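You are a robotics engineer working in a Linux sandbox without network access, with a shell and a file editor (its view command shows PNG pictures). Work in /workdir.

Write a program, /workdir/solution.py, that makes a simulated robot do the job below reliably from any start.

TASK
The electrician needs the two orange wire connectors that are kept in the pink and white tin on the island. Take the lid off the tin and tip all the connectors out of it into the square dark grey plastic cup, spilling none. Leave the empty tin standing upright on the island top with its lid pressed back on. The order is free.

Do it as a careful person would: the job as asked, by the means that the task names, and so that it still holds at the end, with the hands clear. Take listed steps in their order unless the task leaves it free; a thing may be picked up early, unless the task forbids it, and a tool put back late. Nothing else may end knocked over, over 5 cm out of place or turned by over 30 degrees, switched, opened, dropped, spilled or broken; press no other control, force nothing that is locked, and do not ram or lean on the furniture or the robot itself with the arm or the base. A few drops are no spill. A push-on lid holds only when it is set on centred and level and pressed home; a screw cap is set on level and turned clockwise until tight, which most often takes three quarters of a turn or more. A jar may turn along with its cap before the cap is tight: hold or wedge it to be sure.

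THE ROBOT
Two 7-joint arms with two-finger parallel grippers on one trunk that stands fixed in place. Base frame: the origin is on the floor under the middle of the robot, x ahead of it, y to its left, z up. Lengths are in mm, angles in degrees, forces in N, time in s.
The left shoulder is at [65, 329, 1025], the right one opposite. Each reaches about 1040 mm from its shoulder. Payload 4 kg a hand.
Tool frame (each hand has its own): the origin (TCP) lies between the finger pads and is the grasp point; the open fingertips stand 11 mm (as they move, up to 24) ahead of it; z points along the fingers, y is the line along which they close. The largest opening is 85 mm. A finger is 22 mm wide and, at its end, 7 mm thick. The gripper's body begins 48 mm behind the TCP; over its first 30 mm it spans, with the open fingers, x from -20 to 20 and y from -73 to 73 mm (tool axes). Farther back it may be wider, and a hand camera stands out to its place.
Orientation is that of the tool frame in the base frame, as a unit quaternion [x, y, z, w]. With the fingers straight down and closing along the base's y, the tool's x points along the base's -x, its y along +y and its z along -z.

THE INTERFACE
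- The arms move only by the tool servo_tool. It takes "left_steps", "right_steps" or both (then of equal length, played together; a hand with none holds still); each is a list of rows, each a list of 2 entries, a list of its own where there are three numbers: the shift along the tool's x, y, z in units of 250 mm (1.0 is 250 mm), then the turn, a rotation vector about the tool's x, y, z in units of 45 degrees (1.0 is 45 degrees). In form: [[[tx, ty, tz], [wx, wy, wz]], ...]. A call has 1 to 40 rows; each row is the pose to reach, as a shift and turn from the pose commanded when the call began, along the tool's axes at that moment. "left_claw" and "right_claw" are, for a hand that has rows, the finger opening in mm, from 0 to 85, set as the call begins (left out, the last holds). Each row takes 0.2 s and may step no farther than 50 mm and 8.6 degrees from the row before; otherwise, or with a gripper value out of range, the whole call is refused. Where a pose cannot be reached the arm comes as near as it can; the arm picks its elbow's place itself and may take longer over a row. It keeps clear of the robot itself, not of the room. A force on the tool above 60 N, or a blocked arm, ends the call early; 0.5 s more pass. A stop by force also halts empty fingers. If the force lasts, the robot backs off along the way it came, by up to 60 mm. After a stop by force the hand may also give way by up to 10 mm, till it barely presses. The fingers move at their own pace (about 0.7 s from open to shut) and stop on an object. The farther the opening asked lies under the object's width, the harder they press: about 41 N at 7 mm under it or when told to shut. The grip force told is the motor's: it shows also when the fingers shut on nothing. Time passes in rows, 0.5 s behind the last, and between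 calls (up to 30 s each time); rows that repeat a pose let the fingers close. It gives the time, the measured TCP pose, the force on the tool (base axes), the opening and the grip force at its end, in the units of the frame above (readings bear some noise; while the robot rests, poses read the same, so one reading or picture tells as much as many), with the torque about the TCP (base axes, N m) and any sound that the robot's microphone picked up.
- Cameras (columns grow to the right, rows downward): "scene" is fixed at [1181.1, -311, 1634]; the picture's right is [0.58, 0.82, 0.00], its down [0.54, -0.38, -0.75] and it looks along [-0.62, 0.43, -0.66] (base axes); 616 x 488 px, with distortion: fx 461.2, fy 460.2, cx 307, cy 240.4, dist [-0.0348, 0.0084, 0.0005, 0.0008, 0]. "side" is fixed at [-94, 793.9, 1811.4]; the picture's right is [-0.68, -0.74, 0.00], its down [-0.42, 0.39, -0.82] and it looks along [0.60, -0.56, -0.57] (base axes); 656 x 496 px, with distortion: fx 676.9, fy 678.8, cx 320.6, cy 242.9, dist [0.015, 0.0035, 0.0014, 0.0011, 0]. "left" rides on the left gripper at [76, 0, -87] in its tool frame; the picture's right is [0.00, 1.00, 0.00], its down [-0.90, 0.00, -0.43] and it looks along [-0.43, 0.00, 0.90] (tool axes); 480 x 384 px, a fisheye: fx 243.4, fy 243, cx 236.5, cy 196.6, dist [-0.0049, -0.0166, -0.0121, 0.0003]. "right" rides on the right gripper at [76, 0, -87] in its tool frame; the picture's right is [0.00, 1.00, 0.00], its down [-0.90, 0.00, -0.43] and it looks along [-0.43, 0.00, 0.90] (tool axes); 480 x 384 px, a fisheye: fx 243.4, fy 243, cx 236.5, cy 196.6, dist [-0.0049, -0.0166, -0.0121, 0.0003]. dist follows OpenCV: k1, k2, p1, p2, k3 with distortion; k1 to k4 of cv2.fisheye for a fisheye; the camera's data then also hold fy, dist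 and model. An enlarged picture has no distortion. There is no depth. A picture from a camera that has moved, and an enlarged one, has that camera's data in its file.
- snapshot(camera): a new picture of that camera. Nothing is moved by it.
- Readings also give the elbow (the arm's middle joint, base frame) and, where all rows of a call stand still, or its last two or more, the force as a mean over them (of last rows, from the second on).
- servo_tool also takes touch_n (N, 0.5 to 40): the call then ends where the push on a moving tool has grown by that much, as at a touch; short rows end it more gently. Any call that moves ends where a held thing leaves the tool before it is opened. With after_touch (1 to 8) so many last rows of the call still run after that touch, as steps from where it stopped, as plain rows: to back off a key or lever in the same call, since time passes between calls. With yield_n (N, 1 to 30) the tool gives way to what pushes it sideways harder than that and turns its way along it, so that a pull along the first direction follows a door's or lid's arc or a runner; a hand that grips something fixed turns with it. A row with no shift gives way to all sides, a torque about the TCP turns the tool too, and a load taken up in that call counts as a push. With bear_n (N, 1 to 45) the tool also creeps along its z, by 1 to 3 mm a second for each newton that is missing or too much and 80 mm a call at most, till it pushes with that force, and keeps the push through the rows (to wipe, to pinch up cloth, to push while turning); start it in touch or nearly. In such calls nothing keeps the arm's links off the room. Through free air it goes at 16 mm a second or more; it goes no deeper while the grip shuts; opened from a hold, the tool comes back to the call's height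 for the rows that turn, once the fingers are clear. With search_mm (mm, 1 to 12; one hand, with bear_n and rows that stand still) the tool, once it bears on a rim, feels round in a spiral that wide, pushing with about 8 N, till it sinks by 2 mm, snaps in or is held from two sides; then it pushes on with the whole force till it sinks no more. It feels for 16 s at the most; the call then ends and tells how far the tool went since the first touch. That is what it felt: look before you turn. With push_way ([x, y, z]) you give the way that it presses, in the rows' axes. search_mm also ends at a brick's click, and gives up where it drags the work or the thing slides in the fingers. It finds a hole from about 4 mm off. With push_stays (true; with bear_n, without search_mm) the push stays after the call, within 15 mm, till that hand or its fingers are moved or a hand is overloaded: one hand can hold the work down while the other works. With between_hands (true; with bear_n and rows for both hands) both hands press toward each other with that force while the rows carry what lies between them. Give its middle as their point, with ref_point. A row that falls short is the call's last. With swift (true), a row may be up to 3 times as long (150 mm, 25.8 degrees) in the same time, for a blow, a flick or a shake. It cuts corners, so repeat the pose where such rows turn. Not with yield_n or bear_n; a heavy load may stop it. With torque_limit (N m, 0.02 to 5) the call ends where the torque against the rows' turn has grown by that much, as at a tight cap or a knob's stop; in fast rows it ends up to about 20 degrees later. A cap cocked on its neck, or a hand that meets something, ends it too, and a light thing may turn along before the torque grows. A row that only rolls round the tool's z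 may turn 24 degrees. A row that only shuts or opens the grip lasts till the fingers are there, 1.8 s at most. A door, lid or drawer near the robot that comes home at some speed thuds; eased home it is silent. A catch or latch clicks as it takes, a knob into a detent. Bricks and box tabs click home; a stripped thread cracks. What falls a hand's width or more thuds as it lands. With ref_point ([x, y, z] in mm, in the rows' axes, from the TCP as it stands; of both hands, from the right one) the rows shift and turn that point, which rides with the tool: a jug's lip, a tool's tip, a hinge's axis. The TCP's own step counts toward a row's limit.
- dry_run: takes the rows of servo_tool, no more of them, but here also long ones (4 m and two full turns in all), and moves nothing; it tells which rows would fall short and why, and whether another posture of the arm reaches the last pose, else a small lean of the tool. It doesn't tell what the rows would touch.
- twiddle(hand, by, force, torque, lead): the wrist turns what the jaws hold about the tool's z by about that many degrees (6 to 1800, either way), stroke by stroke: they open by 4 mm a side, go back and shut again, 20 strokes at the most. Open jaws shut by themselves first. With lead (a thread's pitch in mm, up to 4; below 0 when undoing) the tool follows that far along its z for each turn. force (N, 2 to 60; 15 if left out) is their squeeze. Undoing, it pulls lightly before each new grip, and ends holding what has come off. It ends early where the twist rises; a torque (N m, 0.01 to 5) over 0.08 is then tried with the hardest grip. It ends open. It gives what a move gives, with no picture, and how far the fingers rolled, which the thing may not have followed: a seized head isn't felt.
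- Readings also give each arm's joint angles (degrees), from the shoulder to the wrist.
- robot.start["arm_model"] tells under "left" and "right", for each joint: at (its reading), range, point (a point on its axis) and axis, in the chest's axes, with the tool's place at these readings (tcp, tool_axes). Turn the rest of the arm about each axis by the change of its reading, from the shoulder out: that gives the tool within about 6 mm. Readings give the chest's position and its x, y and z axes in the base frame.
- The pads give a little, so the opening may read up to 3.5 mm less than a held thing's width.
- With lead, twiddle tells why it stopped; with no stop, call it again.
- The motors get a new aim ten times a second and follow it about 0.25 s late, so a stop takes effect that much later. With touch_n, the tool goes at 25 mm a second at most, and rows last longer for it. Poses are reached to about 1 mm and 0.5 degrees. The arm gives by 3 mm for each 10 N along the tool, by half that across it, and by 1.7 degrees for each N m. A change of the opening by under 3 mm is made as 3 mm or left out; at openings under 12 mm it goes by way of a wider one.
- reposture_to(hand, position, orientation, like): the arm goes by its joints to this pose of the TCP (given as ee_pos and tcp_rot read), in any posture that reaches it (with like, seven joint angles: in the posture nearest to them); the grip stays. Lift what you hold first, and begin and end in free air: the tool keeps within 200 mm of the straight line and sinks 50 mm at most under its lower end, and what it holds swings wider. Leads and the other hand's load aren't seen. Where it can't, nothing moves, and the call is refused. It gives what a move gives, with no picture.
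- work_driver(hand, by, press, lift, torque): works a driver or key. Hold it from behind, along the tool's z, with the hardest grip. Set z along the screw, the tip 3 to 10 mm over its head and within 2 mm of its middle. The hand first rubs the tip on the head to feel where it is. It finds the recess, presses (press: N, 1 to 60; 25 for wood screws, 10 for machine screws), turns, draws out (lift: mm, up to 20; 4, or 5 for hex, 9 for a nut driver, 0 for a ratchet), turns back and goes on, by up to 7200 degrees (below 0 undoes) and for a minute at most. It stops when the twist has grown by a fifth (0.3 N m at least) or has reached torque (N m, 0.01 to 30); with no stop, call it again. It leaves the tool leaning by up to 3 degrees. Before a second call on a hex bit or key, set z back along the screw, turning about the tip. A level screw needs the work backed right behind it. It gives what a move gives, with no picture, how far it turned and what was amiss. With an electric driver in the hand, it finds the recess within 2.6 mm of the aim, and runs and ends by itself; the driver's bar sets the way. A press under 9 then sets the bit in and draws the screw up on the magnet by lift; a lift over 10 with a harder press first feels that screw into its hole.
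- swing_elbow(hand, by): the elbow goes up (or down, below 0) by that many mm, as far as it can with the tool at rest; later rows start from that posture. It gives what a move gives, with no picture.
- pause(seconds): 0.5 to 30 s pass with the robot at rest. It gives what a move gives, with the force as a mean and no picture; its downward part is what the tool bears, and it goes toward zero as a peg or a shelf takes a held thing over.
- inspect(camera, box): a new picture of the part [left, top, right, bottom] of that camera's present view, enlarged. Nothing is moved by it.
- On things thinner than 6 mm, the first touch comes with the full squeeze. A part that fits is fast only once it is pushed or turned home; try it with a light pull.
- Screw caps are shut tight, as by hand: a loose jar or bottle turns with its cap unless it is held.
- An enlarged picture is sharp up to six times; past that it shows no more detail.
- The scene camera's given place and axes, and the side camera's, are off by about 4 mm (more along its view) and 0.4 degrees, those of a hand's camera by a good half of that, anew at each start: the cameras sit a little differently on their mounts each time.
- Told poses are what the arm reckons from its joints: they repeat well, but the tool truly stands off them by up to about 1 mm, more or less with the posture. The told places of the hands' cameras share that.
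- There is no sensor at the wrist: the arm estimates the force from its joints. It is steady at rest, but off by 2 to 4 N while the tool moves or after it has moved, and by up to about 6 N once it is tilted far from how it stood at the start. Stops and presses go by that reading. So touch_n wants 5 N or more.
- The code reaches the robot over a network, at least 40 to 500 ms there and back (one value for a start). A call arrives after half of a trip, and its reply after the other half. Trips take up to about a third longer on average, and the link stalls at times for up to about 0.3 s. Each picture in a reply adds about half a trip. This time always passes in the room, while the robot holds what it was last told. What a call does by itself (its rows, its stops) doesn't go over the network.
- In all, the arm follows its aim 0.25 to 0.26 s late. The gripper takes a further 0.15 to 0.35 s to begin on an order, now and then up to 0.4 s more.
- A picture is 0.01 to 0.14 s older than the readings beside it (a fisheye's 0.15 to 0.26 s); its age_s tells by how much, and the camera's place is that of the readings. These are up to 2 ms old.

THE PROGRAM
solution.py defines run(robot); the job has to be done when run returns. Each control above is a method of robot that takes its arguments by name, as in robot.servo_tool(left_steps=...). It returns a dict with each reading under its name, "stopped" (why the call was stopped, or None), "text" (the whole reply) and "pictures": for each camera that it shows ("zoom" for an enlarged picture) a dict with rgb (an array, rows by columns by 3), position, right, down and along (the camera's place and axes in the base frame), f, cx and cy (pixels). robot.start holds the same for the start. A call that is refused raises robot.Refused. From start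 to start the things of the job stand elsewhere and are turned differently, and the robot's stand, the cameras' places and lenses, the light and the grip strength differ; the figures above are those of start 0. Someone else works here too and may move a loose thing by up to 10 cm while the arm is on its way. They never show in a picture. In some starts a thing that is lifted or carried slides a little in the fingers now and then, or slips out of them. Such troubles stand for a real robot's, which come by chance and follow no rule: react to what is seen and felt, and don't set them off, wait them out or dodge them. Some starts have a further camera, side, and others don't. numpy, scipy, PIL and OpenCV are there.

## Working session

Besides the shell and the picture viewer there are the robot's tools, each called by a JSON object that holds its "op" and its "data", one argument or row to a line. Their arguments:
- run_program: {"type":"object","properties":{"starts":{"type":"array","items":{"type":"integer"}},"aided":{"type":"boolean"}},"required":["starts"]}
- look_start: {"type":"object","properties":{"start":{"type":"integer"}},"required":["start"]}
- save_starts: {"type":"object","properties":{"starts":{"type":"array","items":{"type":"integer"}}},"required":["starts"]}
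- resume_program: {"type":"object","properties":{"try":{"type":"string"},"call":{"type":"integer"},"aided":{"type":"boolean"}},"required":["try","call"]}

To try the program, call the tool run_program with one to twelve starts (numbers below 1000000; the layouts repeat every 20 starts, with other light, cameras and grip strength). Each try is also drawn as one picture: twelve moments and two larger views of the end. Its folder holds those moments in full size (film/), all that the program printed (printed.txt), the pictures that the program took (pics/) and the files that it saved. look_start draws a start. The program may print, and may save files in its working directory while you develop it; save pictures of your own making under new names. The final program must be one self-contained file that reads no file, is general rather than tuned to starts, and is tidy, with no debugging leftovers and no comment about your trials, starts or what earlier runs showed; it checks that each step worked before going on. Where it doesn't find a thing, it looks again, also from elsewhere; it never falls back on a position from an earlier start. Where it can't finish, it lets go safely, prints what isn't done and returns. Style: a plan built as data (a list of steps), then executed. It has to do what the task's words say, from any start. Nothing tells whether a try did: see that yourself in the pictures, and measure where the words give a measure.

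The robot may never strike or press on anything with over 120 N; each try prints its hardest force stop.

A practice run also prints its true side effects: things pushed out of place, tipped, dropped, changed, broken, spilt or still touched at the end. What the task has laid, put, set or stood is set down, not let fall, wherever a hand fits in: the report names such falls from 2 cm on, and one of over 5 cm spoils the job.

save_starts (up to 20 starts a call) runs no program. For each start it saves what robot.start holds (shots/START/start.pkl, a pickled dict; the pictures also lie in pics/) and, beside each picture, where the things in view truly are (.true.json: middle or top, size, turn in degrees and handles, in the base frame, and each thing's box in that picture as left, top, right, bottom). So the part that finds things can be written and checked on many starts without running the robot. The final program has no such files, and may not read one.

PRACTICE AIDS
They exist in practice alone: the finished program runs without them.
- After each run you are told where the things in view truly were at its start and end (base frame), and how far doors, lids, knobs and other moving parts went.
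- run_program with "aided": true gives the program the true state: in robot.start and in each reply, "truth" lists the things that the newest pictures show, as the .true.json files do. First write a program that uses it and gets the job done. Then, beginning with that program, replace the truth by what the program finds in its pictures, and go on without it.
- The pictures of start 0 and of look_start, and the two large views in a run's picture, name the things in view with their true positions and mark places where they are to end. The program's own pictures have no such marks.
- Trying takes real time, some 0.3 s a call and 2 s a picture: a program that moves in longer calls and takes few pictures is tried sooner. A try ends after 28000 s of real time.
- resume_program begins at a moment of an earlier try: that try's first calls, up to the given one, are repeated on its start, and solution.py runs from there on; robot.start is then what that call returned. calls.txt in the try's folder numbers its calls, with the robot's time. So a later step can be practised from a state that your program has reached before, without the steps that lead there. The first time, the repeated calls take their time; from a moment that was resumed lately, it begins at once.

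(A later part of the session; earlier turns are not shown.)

View /workdir/dev/m1.png

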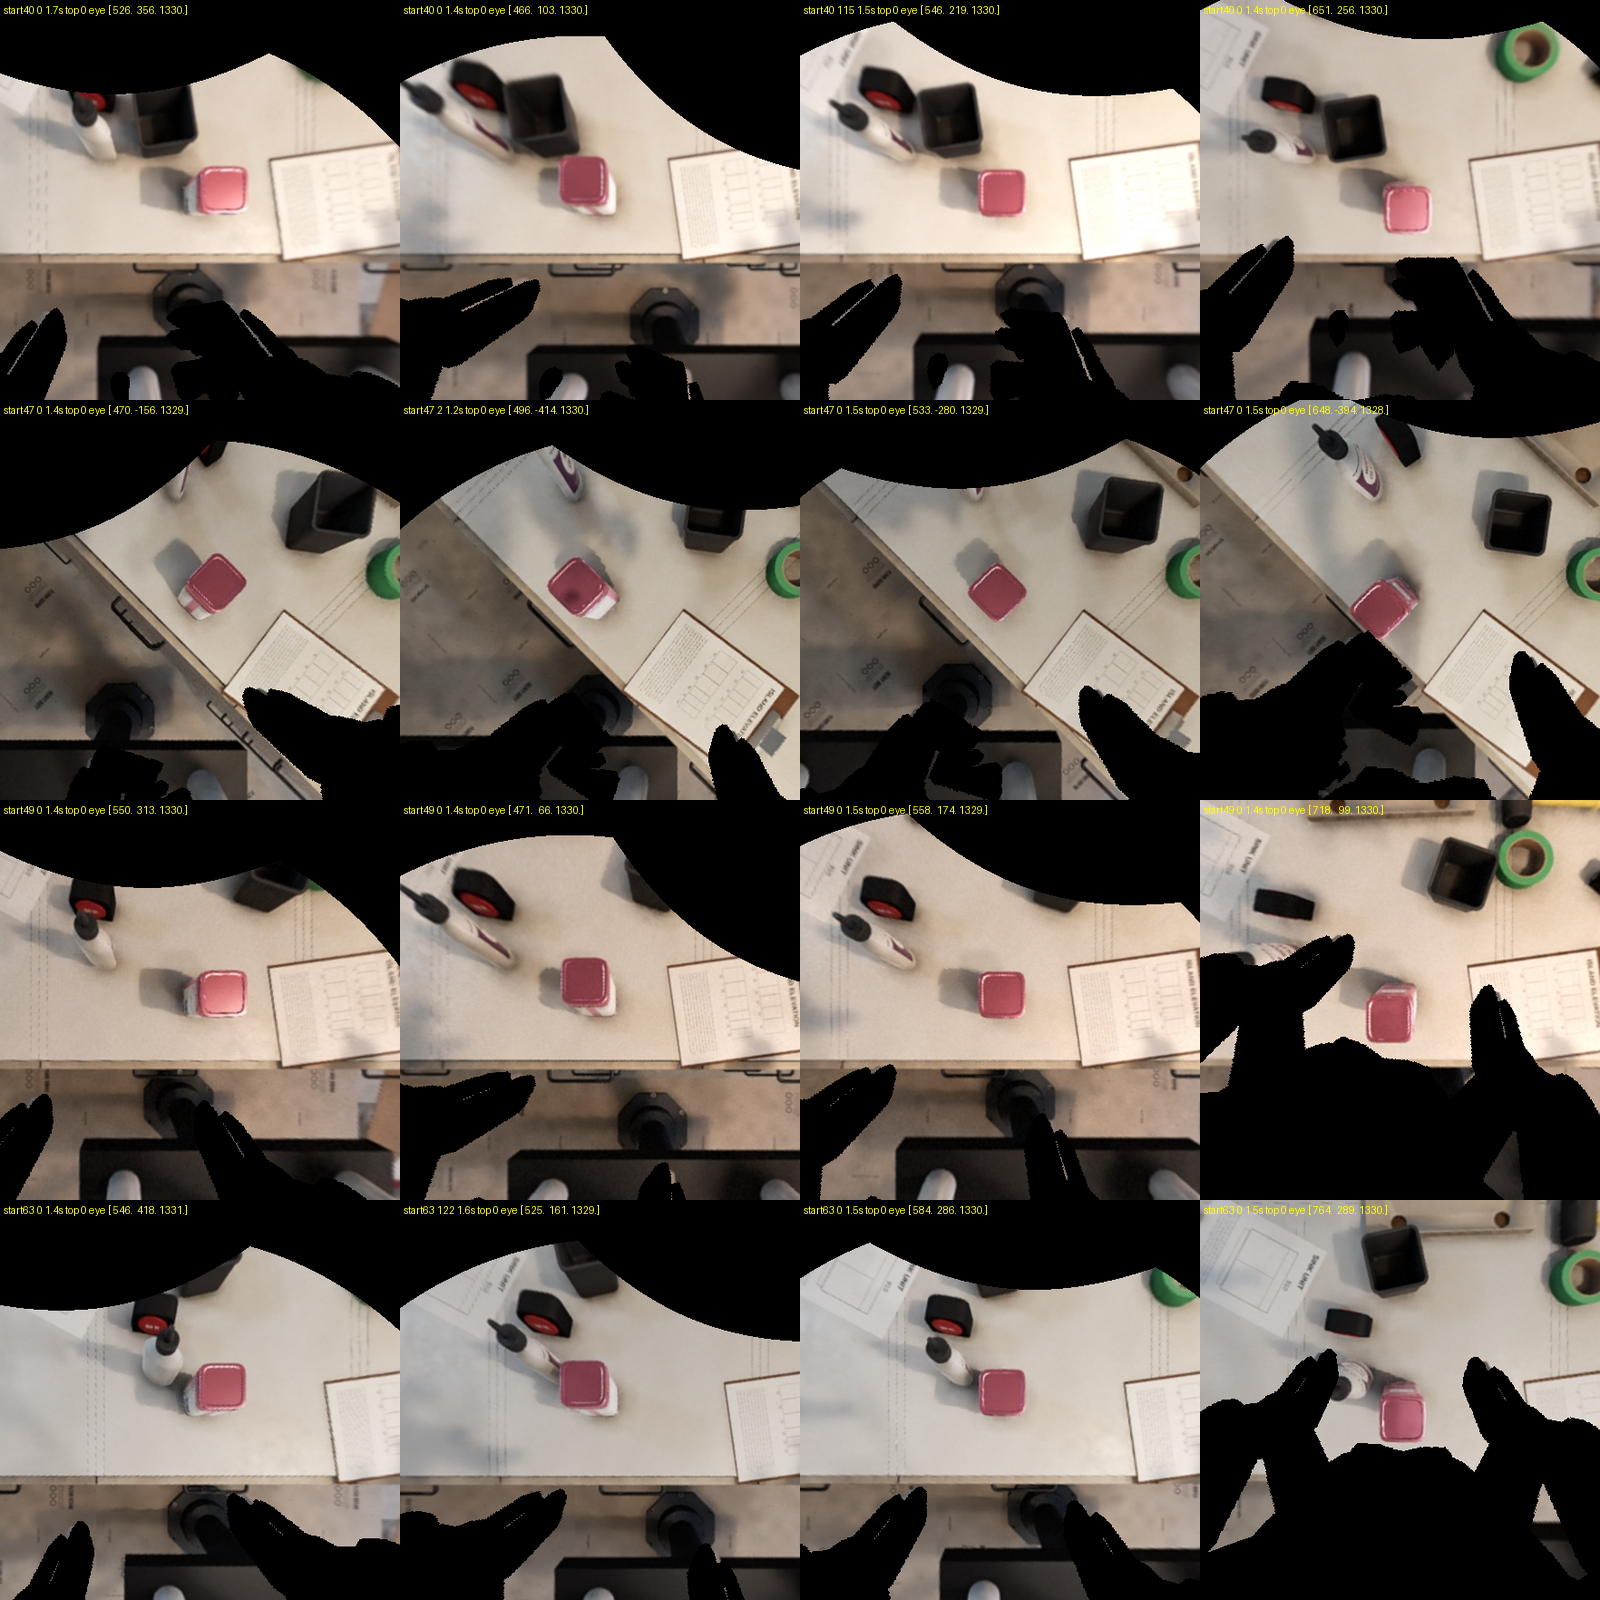

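```bash
cd /workdir && ls -la . src dev && cat build.sh && cat src/1_geometry.py
```

```text
.:
total 100
drwxr-xr-x  9 agent agent  4096 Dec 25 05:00 .
drwxr-xr-x 22 root  root   4096 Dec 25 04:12 ..
drwxr-xr-x  2 agent agent  4096 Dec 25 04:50 __pycache__
-rwxr-xr-x  1 agent agent   229 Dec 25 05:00 build.sh
drwxr-xr-x  2 agent agent  4096 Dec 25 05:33 dev
drwxr-xr-x  2 agent agent  4096 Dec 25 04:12 pics
drwxr-xr-x 20 agent agent  4096 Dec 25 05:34 runs
drwxr-xr-x 22 agent agent  4096 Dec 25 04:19 shots
-rw-r--r--  1 agent agent 53830 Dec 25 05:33 solution.py
drwxr-xr-x  2 agent agent  4096 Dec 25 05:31 src
drwxr-xr-x  3 agent agent  4096 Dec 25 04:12 start0

dev:
total 4656
drwxr-xr-x 2 agent agent    4096 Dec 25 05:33 .
drwxr-xr-x 9 agent agent    4096 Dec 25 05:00 ..
-rw-r--r-- 1 agent agent    3651 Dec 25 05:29 ba.py
-rw-r--r-- 1 agent agent    2553 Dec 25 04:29 base.py
-rw-r--r-- 1 agent agent    1076 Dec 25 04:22 cam.py
-rw-r--r-- 1 agent agent    1479 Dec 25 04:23 kin.py
-rw-r--r-- 1 agent agent    4032 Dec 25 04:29 lib.py
-rw-r--r-- 1 agent agent 2288668 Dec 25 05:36 m1.png
-rw-r--r-- 1 agent agent 2360745 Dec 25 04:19 m2.png
-rw-r--r-- 1 agent agent    5601 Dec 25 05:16 mock.py
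-rw-r--r-- 1 agent agent     799 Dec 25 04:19 montage.py
-rw-r--r-- 1 agent agent     448 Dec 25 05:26 recs.py
-rw-r--r-- 1 agent agent     503 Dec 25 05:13 showrec.py
-rw-r--r-- 1 agent agent    4781 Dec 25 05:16 stub.py
-rw-r--r-- 1 agent agent    1030 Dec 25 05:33 survey_probe.py
-rw-r--r-- 1 agent agent     462 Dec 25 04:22 t1.py
-rw-r--r-- 1 agent agent    1827 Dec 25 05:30 t10.py
-rw-r--r-- 1 agent agent     544 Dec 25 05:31 t11.py
-rw-r--r-- 1 agent agent     992 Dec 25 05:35 t12.py
-rw-r--r-- 1 agent agent     670 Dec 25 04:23 t2.py
-rw-r--r-- 1 agent agent     780 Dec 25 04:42 t3.py
-rw-r--r-- 1 agent agent     608 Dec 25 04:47 t4.py
-rw-r--r-- 1 agent agent     812 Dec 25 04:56 t5.py
-rw-r--r-- 1 agent agent    1014 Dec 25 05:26 t6.py
-rw-r--r-- 1 agent agent     742 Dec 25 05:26 t7.py
-rw-r--r-- 1 agent agent     938 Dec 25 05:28 t8.py
-rw-r--r-- 1 agent agent     523 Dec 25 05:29 t9.py
-rw-r--r-- 1 agent agent    1309 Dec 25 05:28 vis.py

src:
total 76
drwxr-xr-x 2 agent agent  4096 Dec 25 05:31 .
drwxr-xr-x 9 agent agent  4096 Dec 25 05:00 ..
-rw-r--r-- 1 agent agent 10040 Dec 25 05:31 1_geometry.py
-rw-r--r-- 1 agent agent  7740 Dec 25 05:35 2_outlines.py
-rw-r--r-- 1 agent agent  2859 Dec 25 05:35 2_scene.py
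-rw-r--r-- 1 agent agent  5721 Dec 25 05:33 3_rig.py
-rw-r--r-- 1 agent agent  4371 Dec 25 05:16 4_room.py
-rw-r--r-- 1 agent agent 22422 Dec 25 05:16 5_job.py
-rw-r--r-- 1 agent agent  1604 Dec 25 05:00 6_plan.py
#!/bin/sh
cd /workdir
case "$1" in
 stub) cat src/1_*.py src/3_*.py src/4_*.py src/5_*.py src/6_*.py dev/stub.py > solution.py;;
 log) cat src/[1-6]_*.py dev/logging.py > solution.py;;
 *) cat src/[1-6]_*.py > solution.py;;
esac
"""Empty the wire connectors from the lidded tin into the square cup and shut the tin again.

One hand (the helper) steadies the tin while the other (the worker) pulls the lid off and lays
it down. The worker then pours, stands the tin back, sets the lid on and presses it home.
Lengths are in mm, angles in degrees (joint vectors in radians), forces in N.
"""
from collections import Counter, namedtuple
from itertools import product

import cv2
import numpy as np
from scipy import ndimage
from scipy.spatial import cKDTree
from scipy.spatial.transform import Rotation

# Sizes of the furniture and of the things of the job.
ISLAND_TOP = 890.0
TIN_WIDTH, TIN_HEIGHT = 74.0, 113.0
LID_WIDTH, LID_HEIGHT = 82.0, 18.0
LID_SEAT = 98.0  # from the tin's foot to the lower edge of the shut lid
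CUP_WIDTH, CUP_HEIGHT = 110.0, 85.0
CORNER = 14.0  # the least radius of their upright edges

# The hand: its camera's place, and balls (x, y, z, radius) that cover it, in the tool frame.
OPEN = 85.0
CAMERA_PLACE = np.array([76.0, 0.0, -87.0])
HAND_BALLS = np.array(
    [(0, side * y, z, r) for side in (-1, 1)
     for y, z, r in ((48, 2, 12), (51, -18, 14), (57, -40, 21), (52, -75, 21))]
    + [(0, 0, -72, 26)] + [(0, 0, z, 39) for z in (-115, -155, -195, -235, -275)]
    + [(-42, 0, -93, 18), (-42, 0, -112, 18), (81, 0, -100, 20), (60, -25, -152, 22), (60, 25, -152, 22)],
    float)
LINK_RADIUS = 50.0

UP = np.array([0.0, 0.0, 1.0])


class Trouble(Exception):
    """A step did not work."""


# ---------------------------------------------------------------------------- geometry

def heading(azimuth):
    return np.array([np.cos(np.radians(azimuth)), np.sin(np.radians(azimuth)), 0.0])


def azimuth_of(vector):
    return float(np.degrees(np.arctan2(vector[1], vector[0])))


def turning(axis, angle):
    return Rotation.from_rotvec(np.radians(angle) * np.asarray(axis, float)).as_matrix()


def flat_distance(a, b):
    return float(np.hypot(a[0] - b[0], a[1] - b[1]))


def hand_axes(azimuth, dip):
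    """Tool axes with the fingers `dip` under the level, closing level, the camera on top."""
    ahead, c, s = heading(azimuth), np.cos(np.radians(dip)), np.sin(np.radians(dip))
    x, z = s * ahead + c * UP, c * ahead - s * UP
    return np.column_stack([x, np.cross(z, x), z])


class Pose:
    """A place `p` and axes `R`. A thing's pose is that of the middle of its underside."""

    def __init__(self, p, R=None):
        self.p = np.array(p, float)
        self.R = np.eye(3) if R is None else R

    def __matmul__(self, other):
        return Pose(self.p + self.R @ other.p, self.R @ other.R)

    @property
    def inverse(self):
        return Pose(-self.R.T @ self.p, self.R.T)

    @property
    def yaw(self):
        return azimuth_of(self.R[:, 0])

    def carry(self, points):
        return np.asarray(points, float) @ self.R.T + self.p

    def shifted(self, shift):
        return Pose(self.p + shift, self.R)

    def nudged(self, change):
        """Shifted along and turned about its own axes by the six numbers of `change`."""
        return self @ Pose(change[:3], Rotation.from_rotvec(change[3:], degrees=True).as_matrix())

    def raised(self, height):
        return self.shifted(height * UP)

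    def spun(self, angle):
        return Pose(self.p, self.R @ turning(UP, angle))

    def gap_to(self, other):
        """Distance and angle to another pose."""
        turn = Rotation.from_matrix(self.R.T @ other.R)
        return float(np.linalg.norm(other.p - self.p)), float(np.degrees(turn.magnitude()))


def standing(x, y, yaw=0.0, z=ISLAND_TOP):
    return Pose((x, y, z), turning(UP, yaw))


def subdivide(poses, step, turn):
    """The path through `poses`, without the first, in pieces of at most `step` and `turn`."""
    path = []
    for a, b in zip(poses, poses[1:]):
        distance, angle = a.gap_to(b)
        count = max(1, int(np.ceil(max(distance / step, angle / turn))))
        swing = Rotation.from_matrix(a.R.T @ b.R).as_rotvec()
        path += [Pose(a.p + (b.p - a.p) * s, a.R @ Rotation.from_rotvec(swing * s).as_matrix())
                 for s in np.arange(1, count + 1) / count]
    return path


def rounded_square(half, corner, z):
    """Points round a level square with rounded corners, and the outward direction at each."""
    flat, ring = half - corner, []
    for side in (0, 90, 180, 270):
        out, along = heading(side), heading(side + 90)
        ring += [(half * out + s * along, out) for s in np.linspace(-flat, flat, 11)]
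        ring += [(flat * (out + along) + corner * heading(side + a), heading(side + a)) for a in (18, 36, 54, 72)]
    points, outward = np.moveaxis(np.array(ring), 1, 0)
    return points + z * UP, outward


# ---------------------------------------------------------------------------- arm model

class ArmModel:
    """Kinematics of one arm, for choosing grips and postures before moving."""

    def __init__(self, start, hand):
        model = start["arm_model"][hand]
        chest = Pose(start["chest position"], np.array(start["chest axes"]).T)
        self.zero = np.radians(model["at"])
        self.low, self.high = np.radians(model["range"]).T
        self.points = chest.carry(model["point"])
        axes = np.array(model["axis"]) @ chest.R.T
        self.axes = axes / np.linalg.norm(axes, axis=1, keepdims=True)
        self.cross = np.array([np.cross(np.eye(3), axis) for axis in self.axes])
        self.tool = chest @ Pose(model["tcp"], Rotation.from_matrix(np.array(model["tool_axes"]).T).as_matrix())
        self.shoulder = self.points[1]

    def forward(self, q):
        """The tool's pose, and each joint's place and axis."""
        change = (q - self.zero)[:, None, None]
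        turns = np.eye(3) + np.sin(change) * self.cross + (1 - np.cos(change)) * (self.cross @ self.cross)
        R, shift = np.eye(3), np.zeros(3)
        points, axes = np.empty((7, 3)), np.empty((7, 3))
        for i in range(7):
            points[i], axes[i] = R @ self.points[i] + shift, R @ self.axes[i]
            R = R @ turns[i]
            shift = points[i] - R @ self.points[i]
        return Pose(shift, R) @ self.tool, points, axes

    def solve(self, pose, q, rounds=15, easing=0):
        """Joints near `q` that reach `pose`, or None. The first `easing` rounds also relax the posture."""
        for k in range(rounds):
            tool, points, axes = self.forward(q)
            error = np.r_[(pose.p - tool.p) / 300, Rotation.from_matrix(pose.R @ tool.R.T).as_rotvec()]
            if k >= easing and np.abs(error).max() < 2e-3:
                return q
            jacobian = np.vstack([np.cross(axes, tool.p - points).T / 300, axes.T])
            inverse = jacobian.T @ np.linalg.inv(jacobian @ jacobian.T + 2e-3 * np.eye(6))
            change = inverse @ error
            if k < easing:
                relax = -0.15 * ((2 * q - self.low - self.high) / (self.high - self.low)) ** 5
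                relax[2] -= 0.5 * q[2]
                change += relax - inverse @ (jacobian @ relax)
            q = np.clip(q + change * min(1.0, 0.4 / np.abs(change).max()), self.low, self.high)
        return None

    def postures(self, pose):
        """The different elbow-up postures that reach `pose`."""
        wrist = pose.carry((0, 0, -310)) - self.shoulder
        if np.linalg.norm(wrist) > 735:
            return []
        facing = np.radians(azimuth_of(wrist)) * np.sign(self.axes[0, 2])
        found = []
        for twist, bend, roll in product((-1.0, 1.0), (-1.0, 1.0), (-1.5, 1.5)):
            q = self.solve(pose, np.array([facing, 0.6, 0.0, 1.4, twist, bend, roll]), 45, 25)
            if q is not None and abs(q[2]) < 1.3 and all(np.abs(q - other).max() > 0.6 for other in found):
                found.append(q)
        return found

    def follow(self, poses, q):
        """The joints along a path that begins in posture `q`, or None if it is out of reach."""
        track = []
        for pose in poses:
            q = self.solve(pose, q)
            if q is None:
                return None
            track.append(q)
        return np.array(track)

    def lifted(self, q, height):
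        """`q` with the arm swung up at the shoulder till the tool is at `height`, or as far as it goes."""
        pitch = np.radians(2) * np.eye(7)[1]
        while self.forward(q)[0].p[2] < height:
            higher = max(q + pitch, q - pitch, key=lambda other: self.forward(other)[0].p[2])
            if self.forward(higher)[0].p[2] < self.forward(q)[0].p[2] + 1:
                break
            q = higher
        return q

    def sweep(self, postures):
        """The tool's poses as the joints go evenly through `postures`, without the first."""
        poses = []
        for a, b in zip(postures, postures[1:]):
            count = int(np.ceil(np.degrees(np.abs(b - a).max()) / 3))
            poses += [self.forward(q)[0] for q in np.linspace(a, b, count + 1)[1:]]
        return poses

    def strain(self, track):
        """A cost that grows as a track comes near the ends of the joints' ranges."""
        margin = np.degrees(np.minimum(track - self.low, self.high - track)).min(axis=0)
        wanted = np.array([20, 20, 20, 12, 40, 15, 30])
        stretched = max(0.0, 1 - np.degrees(track[:, 3].min()) / 35)
        return float(10 * np.sum(np.maximum(0, 1 - margin / wanted) ** 2) + 10 * stretched ** 2)

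    def balls(self, track):
        """Balls that cover the hand and the arm in all postures of a track."""
        covered = []
        for q in track:
            tool, points, _ = self.forward(q)
            links = np.vstack([np.linspace(points[5], points[3], 6), np.linspace(points[3], points[1], 6)[1:]])
            covered += [np.c_[tool.carry(HAND_BALLS[:, :3]), HAND_BALLS[:, 3]],
                        np.c_[links, np.full(len(links), LINK_RADIUS)]]
        return np.vstack(covered)


def ball_gap(a, b):
    """The smallest gap between two sets of balls."""
    return float((np.linalg.norm(a[:, None, :3] - b[:, :3], axis=2) - a[:, 3:] - b[:, 3]).min())
```

```bash
cd /workdir && cat src/2_outlines.py src/2_scene.py
```

```text
# ---------------------------------------------------------------------------- outlines in pictures

def project(camera, points):
    """The pixels of points; NaN for those that the lens does not take in."""
    axes = np.array([camera["right"], camera["down"], camera["along"]])
    x, y, z = np.moveaxis((np.asarray(points, float) - camera["position"]) @ axes.T, -1, 0)
    spread = np.maximum(np.hypot(x, y), 1e-6)
    angle = np.arctan2(spread, z)
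    angle = np.where(angle < 1.02, angle, np.nan)
    k = camera.get("dist", np.zeros(5))
    if camera.get("model") == "fisheye":
        radius = angle * np.polyval([k[3], k[2], k[1], k[0], 1], angle ** 2)
    else:
        radius = np.tan(angle) * np.polyval([k[4], k[1], k[0], 1], np.tan(angle) ** 2)
    return np.stack([camera["cx"] + camera["f"] * radius * x / spread,
                     camera["cy"] + camera.get("fy", camera["f"]) * radius * y / spread], axis=-1)


def sample(image, camera, points):
    """The values of `image`, made from the picture of `camera`, at points; NaN out of view."""
    pixels = np.nan_to_num(project(camera, points), nan=-9).astype(np.float32)
    values = cv2.remap(np.float32(image), pixels.reshape(-1, pixels.shape[-2], 2), None, cv2.INTER_LINEAR,
                       borderMode=cv2.BORDER_CONSTANT, borderValue=(np.nan,) * 3)
    return values.reshape(pixels.shape[:-1] + image.shape[2:])


def pinkness(rgb):
    return (rgb.astype(np.float32) @ np.array([1, -2, 1], np.float32)) / 60


def darkness(rgb):
    return -rgb.astype(np.float32).mean(axis=2) / 80


class Shape:
    """A square thing. `rings` (half width, corner radius, height) can make up its outline.

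    `cue` turns a picture into values that fall by about 1 across the outline, going outward.
    """

    def __init__(self, name, width, height, cue, rings, aspect=1.0):
        self.name, self.width, self.height, self.cue = name, width, height, cue
        self.rings = np.array([rounded_square(*ring)[0] for ring in rings]) * (1, aspect, 1)
        self.outward = rounded_square(*rings[0])[1]

    def outline(self, pose, camera):
        """The points, in the thing's frame, that `camera` sees on its outline."""
        rays = self.rings - pose.inverse.carry(camera["position"])
        slope = np.sum(rays * self.outward, axis=2) / np.abs(rays[..., 2])
        return self.rings[slope.argmax(axis=0), np.arange(len(self.outward))]


LID_RINGS = [(37.0, 14.5, 17.5), (37.9, 15.2, 16.3), (39.3, 17.0, 2.3)]
LID = Shape("lid", LID_WIDTH, LID_HEIGHT, pinkness, LID_RINGS)
SHUT_TIN = Shape("shut tin", LID_WIDTH, LID_SEAT + LID_HEIGHT, pinkness,
                 [(half, corner, LID_SEAT + z) for half, corner, z in LID_RINGS])
OPEN_TIN = Shape("open tin", TIN_WIDTH, TIN_HEIGHT, darkness, [(35.6, 14.4, 112.5)])
CUP = Shape("cup", CUP_WIDTH, CUP_HEIGHT, darkness, [(55.1, 15.0, CUP_HEIGHT), (42.0, 12.0, 2.0)], aspect=0.956)

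Sighting = namedtuple("Sighting", "shape pose quality")
STANDING = np.array([50.0, 50.0, 3.0, 0.1, 0.1, 50.0])  # how far a fit may stray, along and about each axis
GRIPPED = np.array([50.0, 2.0, 50.0, 0.4, 3.0, 0.5])


def grid(*axes):
    return np.stack(np.meshgrid(*axes, indexing="ij"), axis=-1).astype(float)


def steps(reach, step):
    return np.arange(-(reach // step), reach // step + 1) * step


def falling_edges(profiles, offsets):
    """Where along `offsets` each profile falls most steeply, and by how much it falls there."""
    falls = -ndimage.gaussian_filter1d(np.nan_to_num(np.diff(profiles, axis=-1)), 1.5, axis=-1)
    near = np.abs(np.arange(falls.shape[-1]) - falls.argmax(axis=-1)[..., None]) <= 4
    falls = np.maximum(falls, 0) * near
    middles = (offsets[1:] + offsets[:-1]) / 2
    return falls ** 2 @ middles / (np.sum(falls ** 2, axis=-1) + 1e-9), falls.sum(axis=-1)


def fit_outline(picture, image, shape, start, leeway):
    """Move `shape` from `start` till its outline lies on the edges of the cue `image`.

    The quality of the sighting is the share of the outline that finds its edge.
    """
    change = np.zeros(6)
    pixel = np.linalg.norm(start.carry(shape.height * UP) - picture["position"]) / picture["f"]
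    for window in (5.0, 4.0, 2.5, 1.5, 1.5):
        pose = start.nudged(change)
        points, outward = shape.outline(pose, picture), shape.outward
        offsets = steps(window + 2 * pixel, pixel / 2)
        found, strength = falling_edges(
            sample(image, picture, pose.carry(points[:, None] + offsets[:, None] * outward[:, None])), offsets)
        # Each edge point gives a plane through the camera, in which the outline's point should lie.
        eye = pose.inverse.carry(picture["position"])
        normals = np.cross(np.cross(UP, outward), points + found[:, None] * outward - eye)
        normals /= np.sum(normals * outward, axis=1, keepdims=True)
        jacobian = np.c_[normals, np.radians(np.cross(points, normals))]
        weights, step = np.clip(strength / 0.4, 0, 1) ** 2, np.zeros(6)
        for scale in np.geomspace(window, 0.2 * window + 0.3 * pixel, 4):
            trust = weights / (1 + ((found - jacobian @ step) / scale) ** 2) ** 2
            step = np.linalg.solve(jacobian.T * trust @ jacobian + np.diag(leeway ** -2),
                                   jacobian.T * trust @ found - change * leeway ** -2)
        change = change + step
    on_edge = (np.abs(found - jacobian @ step) < 0.6 + 0.7 * pixel) & (strength > 0.2)
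    return Sighting(shape, start.nudged(change), float(on_edge.mean()))


def seek(picture, shape, poses, shifts, leeway):
    """The best sighting of `shape` among `poses`, each moved by each of the grid of `shifts`."""
    image = shape.cue(picture["rgb"])
    band = 0.75 * np.linalg.norm(shifts[1, 0] - shifts[0, 0])
    scores = []
    for pose in poses:
        points = shape.outline(pose, picture)[::2]
        inside, outside = (sample(image, picture, shifts[:, :, None] + pose.carry(points + by * shape.outward[::2]))
                           for by in (-band, band))
        scores.append(np.nan_to_num(np.clip(inside - outside, -0.3, 0.7)).mean(axis=2))
    scores = np.array(scores)
    peaks = np.argwhere(scores == ndimage.maximum_filter(scores, 5))
    peaks = peaks[np.argsort(-scores[tuple(peaks.T)])[:4]]
    return max((fit_outline(picture, image, shape, poses[k].shifted(shifts[i, j]), leeway) for k, i, j in peaks),
               key=lambda sighting: sighting.quality)


def seek_standing(picture, shape, guess, reach):
    step = np.clip(reach / 25, 3, 8)
    shifts = grid(steps(reach, step), steps(reach, step), [0])[:, :, 0]
    return seek(picture, shape, [guess.spun(angle) for angle in np.arange(-90, 90, 7.5)], shifts, STANDING)


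def seek_gripped(picture, shape, guess):
    """A gripped thing can only slide and swing between the pads, which face its y axis."""
    shifts = grid(steps(18, 2.0), [0], steps(32, 2.0))[:, 0] @ guess.R.T
    middle = Pose(shape.height / 2 * UP)
    poses = [guess @ middle.nudged(np.array([0, 0, 0, 0, swing, 0])) @ middle.inverse for swing in steps(12, 4.0)]
    return seek(picture, shape, poses, shifts, GRIPPED)


def pad_offset(pictures, tool):
    """How far off the middle, along the tool's y, the camera sees the open pads.

    The brightest of several pictures shows them against a light ground. `tool` goes with the last.
    """
    image = darkness(np.max([picture["rgb"] for picture in pictures], axis=0))
    offsets = steps(7, 0.25)
    sides = [grid([-11], side * (OPEN / 2 - offsets), np.arange(-12, 5))[0].swapaxes(0, 1) for side in (1, -1)]
    inward, strength = falling_edges(sample(image, pictures[-1], tool.carry(sides)).mean(axis=1), offsets)
    return float(inward[1] - inward[0]) / 2 if strength.min() > 0.4 else 0.0


# ---------------------------------------------------------------------------- the island as a whole

def pink_places(pictures):
    """Where the shut tin may stand, the likeliest first: lid-sized pink patches at the lid's height."""
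    cell = 6.0
    places = grid(np.arange(200, 1150, cell), np.arange(-900, 900, cell), [ISLAND_TOP + SHUT_TIN.height])[:, :, 0]
    score = np.zeros(places.shape[:2])
    for picture in pictures:
        red, green, _ = np.moveaxis(picture["rgb"].astype(np.float32), -1, 0)
        pink = np.clip(3 * pinkness(picture["rgb"]) - 0.7, 0, 1) * (green > 0.3 * red)
        patch = np.nan_to_num(sample(pink.astype(np.float32), picture, places))
        score += np.maximum(0, ndimage.uniform_filter(patch, 11) - 0.7 * ndimage.uniform_filter(patch, 27))
    peaks = np.argwhere((score == ndimage.maximum_filter(score, 21)) & (score > 0.2))
    return [standing(*places[i, j, :2]) for i, j in peaks[np.argsort(-score[tuple(peaks.T)])[:3]]]


def island_grid(middle, reach, cell):
    return grid(middle[0] + steps(reach, cell), middle[1] + steps(reach, cell), [ISLAND_TOP])[:, :, 0]


def without_hand(pictures):
    """The pictures' colours, NaN where they show the hand itself, which is dark in them all."""
    dark = np.max([picture["rgb"].mean(axis=2) for picture in pictures], axis=0) < 60
    hand = ndimage.binary_dilation(ndimage.binary_fill_holes(dark), iterations=5)
    return [dict(picture, rgb=np.where(hand[..., None], np.float32("nan"), picture["rgb"])) for picture in pictures]


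def raised_points(pictures):
    """Points on the edges of what stands on the island, from pictures taken close together."""
    eye = pictures[0]["position"]
    ground = island_grid(eye, 560, 2.8)

    def detail(picture, height):
        level = ground + (eye - ground) * height / (eye[2] - ISLAND_TOP)
        view = np.sqrt(sample(picture["rgb"], picture, level))
        return view - cv2.blur(view, (7, 7))

    def summed(values):
        return cv2.sepFilter2D(np.abs(values).sum(axis=2), -1, np.ones(5) / 5, np.ones(5) / 5)

    first = detail(pictures[0], 0)
    heights = np.r_[-300, -150, -80, -40, -20, np.arange(-7, Room.TALLEST, 7.0)]
    mismatch = np.array([np.max([summed(first - detail(other, height)) for other in pictures[1:]], axis=0)
                         for height in heights])
    mismatch = np.nan_to_num(mismatch / (summed(first) + 0.15), nan=9)
    best, least = heights[mismatch.argmin(axis=0)], mismatch.min(axis=0)
    rival = np.where(np.abs(heights[:, None, None] - best) > 30, mismatch, 9).min(axis=0)
    found = (best > 12) & (summed(first) > 0.5) & (least < 0.55) & (rival > 1.5 * least) & (mismatch[6] < 9)
    points = (ground + (eye - ground) * best[..., None] / (eye[2] - ISLAND_TOP))[found]
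    return points[cKDTree(points).query_ball_point(points, 10.0, return_length=True) >= 20]
```

```bash
cd /workdir && cat src/3_rig.py src/4_room.py
```

```text
# ---------------------------------------------------------------------------- moving the robot

class Rig:
    """The robot's controls in terms of poses in the base frame."""

    def __init__(self, robot):
        self.robot = robot
        self.readings = robot.start
        self.arms = {hand: ArmModel(robot.start, hand) for hand in ("left", "right")}
        self.sounds = []

    def call(self, control, **arguments):
        try:
            reply = getattr(self.robot, control)(**arguments)
        except self.robot.Refused as refusal:
            raise Trouble(f"{control} was refused: {refusal}") from None
        if "left_ee_pos" in reply:
            self.readings = reply
        self.sounds += [sound.strip() for sound in str(reply.get("heard") or "").split(",") if sound.strip()]
        return reply

    def pose(self, hand):
        return Pose(self.readings[f"{hand}_ee_pos"], Rotation.from_quat(self.readings[f"{hand}_tcp_rot"]).as_matrix())

    def joints(self, hand):
        return np.radians(self.readings[f"{hand}_joint angles"])

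    def balls(self, hand):
        return self.arms[hand].balls([self.joints(hand)])

    def opening(self, hand):
        return self.readings[f"{hand}_gripper_width"]

    def holds(self, hand, width):
        return self.readings[f"{hand}_finger_force"] > 8 and abs(self.opening(hand) - width + 0.5) < 2.5

    def moment(self, hand):
        return np.array(self.readings[f"{hand}_moment"])

    def rows(self, hand, path):
        back = self.pose(hand).inverse
        steps = [back @ pose for pose in path]
        return [[(step.p / 250).tolist(), (Rotation.from_matrix(step.R).as_rotvec(degrees=True) / 45).tolist()]
                for step in steps]

    def glide(self, hand, poses, step=40.0, turn=7.5, **options):
        """Move through `poses`; returns why the hand was stopped, or None."""
        poses, tries = list(poses), 2
        while poses:
            here = self.pose(hand)
            path = subdivide([here] + poses, step, turn)
            count = 1
            while count < min(40, len(path)) and here.gap_to(path[count])[1] < 160:
                count += 1
            stopped = self.call("servo_tool", **{f"{hand}_steps": self.rows(hand, path[:count])}, **options)["stopped"]
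            if stopped:
                return stopped
            distance, angle = self.pose(hand).gap_to(path[count - 1])
            poses = path[count:]
            if distance > 30 or angle > 8 or (distance > 5 or angle > 3) and not tries:
                return f"the {hand} hand fell short by {distance:.0f} mm and {angle:.0f} degrees"
            if distance > 5 or angle > 3:
                poses, tries = path[count - 1:], tries - 1
        return None

    def move(self, hand, poses, **options):
        stopped = self.glide(hand, poses, **options)
        if stopped:
            raise Trouble(stopped)

    def feel(self, hand, pose, force=6.0, step=3.0):
        """Creep toward `pose`; tells whether something was touched on the way."""
        stopped = self.glide(hand, [pose], step=step, touch_n=force)
        if stopped and "force" not in stopped:
            raise Trouble(stopped)
        return bool(stopped)

    def stay(self, hand, rows, **options):
        return self.call("servo_tool", **{f"{hand}_steps": [[[0, 0, 0], [0, 0, 0]]] * rows}, **options)

    def jaws(self, hand, opening):
        self.stay(hand, 5, **{f"{hand}_claw": opening})

    def reposture(self, hand, pose, q):
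        stopped = self.call("reposture_to", hand=hand, position=pose.p.tolist(), like=np.degrees(q).tolist(),
                            orientation=Rotation.from_matrix(pose.R).as_quat().tolist())["stopped"]
        if stopped:
            raise Trouble(stopped)


class Eyes:
    """Measurements with the camera of one hand."""

    def __init__(self, rig, hand):
        self.rig, self.hand = rig, hand
        self.offset = 0.0  # of the camera on its mount, along the line on which the fingers close

    def corrected(self, picture):
        return dict(picture, position=picture["position"] - self.offset * picture["right"])

    def picture(self):
        return self.corrected(self.rig.call("snapshot", camera=self.hand)["pictures"][self.hand])

    def close_up(self, picture, points):
        """A new, enlarged picture of the part of `picture` that shows `points`."""
        pixels = project(picture, points)
        size = np.array(picture["rgb"].shape[1::-1])
        low = np.clip(np.nanmin(pixels, axis=0) - 12, 0, size - 40)
        high = np.clip(np.nanmax(pixels, axis=0) + 12, low + 40, size)
        box = [int(value) for value in (*low, *high)]
        return self.corrected(self.rig.call("inspect", camera=self.hand, box=box)["pictures"]["zoom"])

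    def locate(self, shapes, guess, reach, least=0.55):
        """The best sighting of one of `shapes` standing within `reach` of `guess`, or None."""
        picture = self.picture()
        sighting = max((seek_standing(picture, shape, guess, reach) for shape in shapes), key=lambda s: s.quality)
        shape = sighting.shape
        if shape.cue is pinkness and sighting.quality > 0.4:
            zoom = self.close_up(picture, sighting.pose.carry(shape.rings.reshape(-1, 3)))
            sighting = fit_outline(zoom, shape.cue(zoom["rgb"]), shape, sighting.pose, STANDING)
        return sighting if sighting.quality >= least else None

    def in_hand(self, shape, grip):
        """The pose of a gripped thing in the tool frame, if it is found near `grip`."""
        tool = self.rig.pose(self.hand)
        sighting = seek_gripped(self.picture(), shape, tool @ grip)
        return tool.inverse @ sighting.pose if sighting.quality >= 0.55 else None


# ---------------------------------------------------------------------------- keeping clear

class Room:
    """The island top and what stands on it, apart from the things of the job."""

    CELL, REACH, TALLEST = 6.0, 520.0, 260.0

    def __init__(self, middle, points=()):
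        """`points` lie on the upper edges of things; each stands for a stump down to the island."""
        self.corner = np.array([middle[0] - self.REACH, middle[1] - self.REACH, ISLAND_TOP])
        side, layers = int(2 * self.REACH / self.CELL), int(self.TALLEST / self.CELL)
        heights = np.zeros((side, side))
        for x, y, z in np.reshape(points, (-1, 3)) - self.corner:
            i, j = int(round(x / self.CELL)), int(round(y / self.CELL))
            if 0 <= i < side and 0 <= j < side:
                heights[i, j] = max(heights[i, j], z)
        tips = heights.copy()
        for radius in (1, 2, 3):
            disc = cv2.getStructuringElement(cv2.MORPH_ELLIPSE, (2 * radius + 1, 2 * radius + 1))
            heights = np.maximum(heights, cv2.dilate(tips, disc) - 15 * (radius - 1))
        free = np.arange(layers) * self.CELL > heights[..., None]
        self.field = ndimage.distance_transform_edt(free) * self.CELL

    def gap(self, balls, things=()):
        """The smallest gap between `balls` and the room or `things`, each a pose and a shape."""
        centres, radii = balls[:, :3], balls[:, 3]
        cells = (centres - self.corner) / self.CELL
        above = np.maximum(0, cells[:, 2] - self.field.shape[2] + 1) * self.CELL
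        distances = ndimage.map_coordinates(self.field, cells.T, order=1, mode="nearest") + above
        distances = np.minimum(distances, centres[:, 2] - ISLAND_TOP)
        for pose, shape in things:
            local = pose.inverse.carry(centres)
            beside = np.linalg.norm(np.maximum(np.abs(local[:, :2]) - shape.width / 2 + CORNER, 0), axis=1) - CORNER
            over = local[:, 2] - shape.height
            distances = np.minimum(distances, np.hypot(np.maximum(beside, 0), np.maximum(over, 0)))
        return float((distances - radii).min())


def crowding(gap, wanted=35.0):
    """A cost that grows as a gap shrinks."""
    return 20 * max(0.0, 1 - gap / wanted) ** 2 + 3 * max(0.0, -gap)


def tin_balls(poses):
    corners = np.array([(x, y, z) for x in (-17, 17) for y in (-17, 17) for z in (20, 56, 93)], float)
    centres = np.vstack([pose.carry(corners) for pose in poses])
    return np.c_[centres, np.full(len(centres), 27.0)]


# ---------------------------------------------------------------------------- grips and the pour

HIGH = ISLAND_TOP + 310  # height of the tool for changing an arm's posture
HOLD_DIP = 15.0
POUR_TILT = 140.0
SIGHT_HEIGHT = 248.0  # of the camera above the island, for measuring the tin past the held lid
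LID_GRIP_HEIGHT = 11.0  # of the tool above the lid's lower edge


def side_grip(tin, azimuth, dip):
    """The tool's pose round the tin's waist, set back so that the palm clears the wall."""
    set_back = 5 + 0.4 * (dip - HOLD_DIP)
    return Pose(tin.p + 56 * UP - set_back * heading(azimuth), hand_axes(azimuth, dip))


def lid_grip(lid, azimuth):
    return Pose(lid.p + LID_GRIP_HEIGHT * UP, hand_axes(azimuth, 90))


def nearest_face(thing, azimuth):
    """The azimuth square to one of a square thing's sides that lies nearest to `azimuth`."""
    return azimuth + (thing.yaw - azimuth + 45) % 90 - 45


def eye_over(point, azimuth, dip=90.0):
    """The tool's pose that puts its camera at `point`."""
    axes = hand_axes(azimuth, dip)
    return Pose(point - axes @ CAMERA_PLACE, axes)


def pouring_tin(cup, grip, azimuth, side, tilt):
    """The tin's pose when tipped by `tilt` over a corner of its mouth, that corner over the cup.

    `grip` is the tool's pose in the tin's frame, whose x points away from the hand. The hand
    keeps pointing along `azimuth`; `side` (1 or -1) picks the corner on its left or right.
    """
    outward = heading(45 * side)
    R = turning(np.cross(UP, outward), tilt)
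    spin = turning(UP, azimuth - azimuth_of(R @ grip.R[:, 2]))
    spout = 48 * outward + TIN_HEIGHT * UP
    clearance = np.interp(tilt, [0, 60, 100], [45, 32, 22]) + max(0.0, TIN_HEIGHT * np.cos(np.radians(tilt)))
    target = cup.p + (CUP_HEIGHT + clearance) * UP - 15 * spin @ outward
    return Pose(target - spin @ R @ spout, spin @ R)
```

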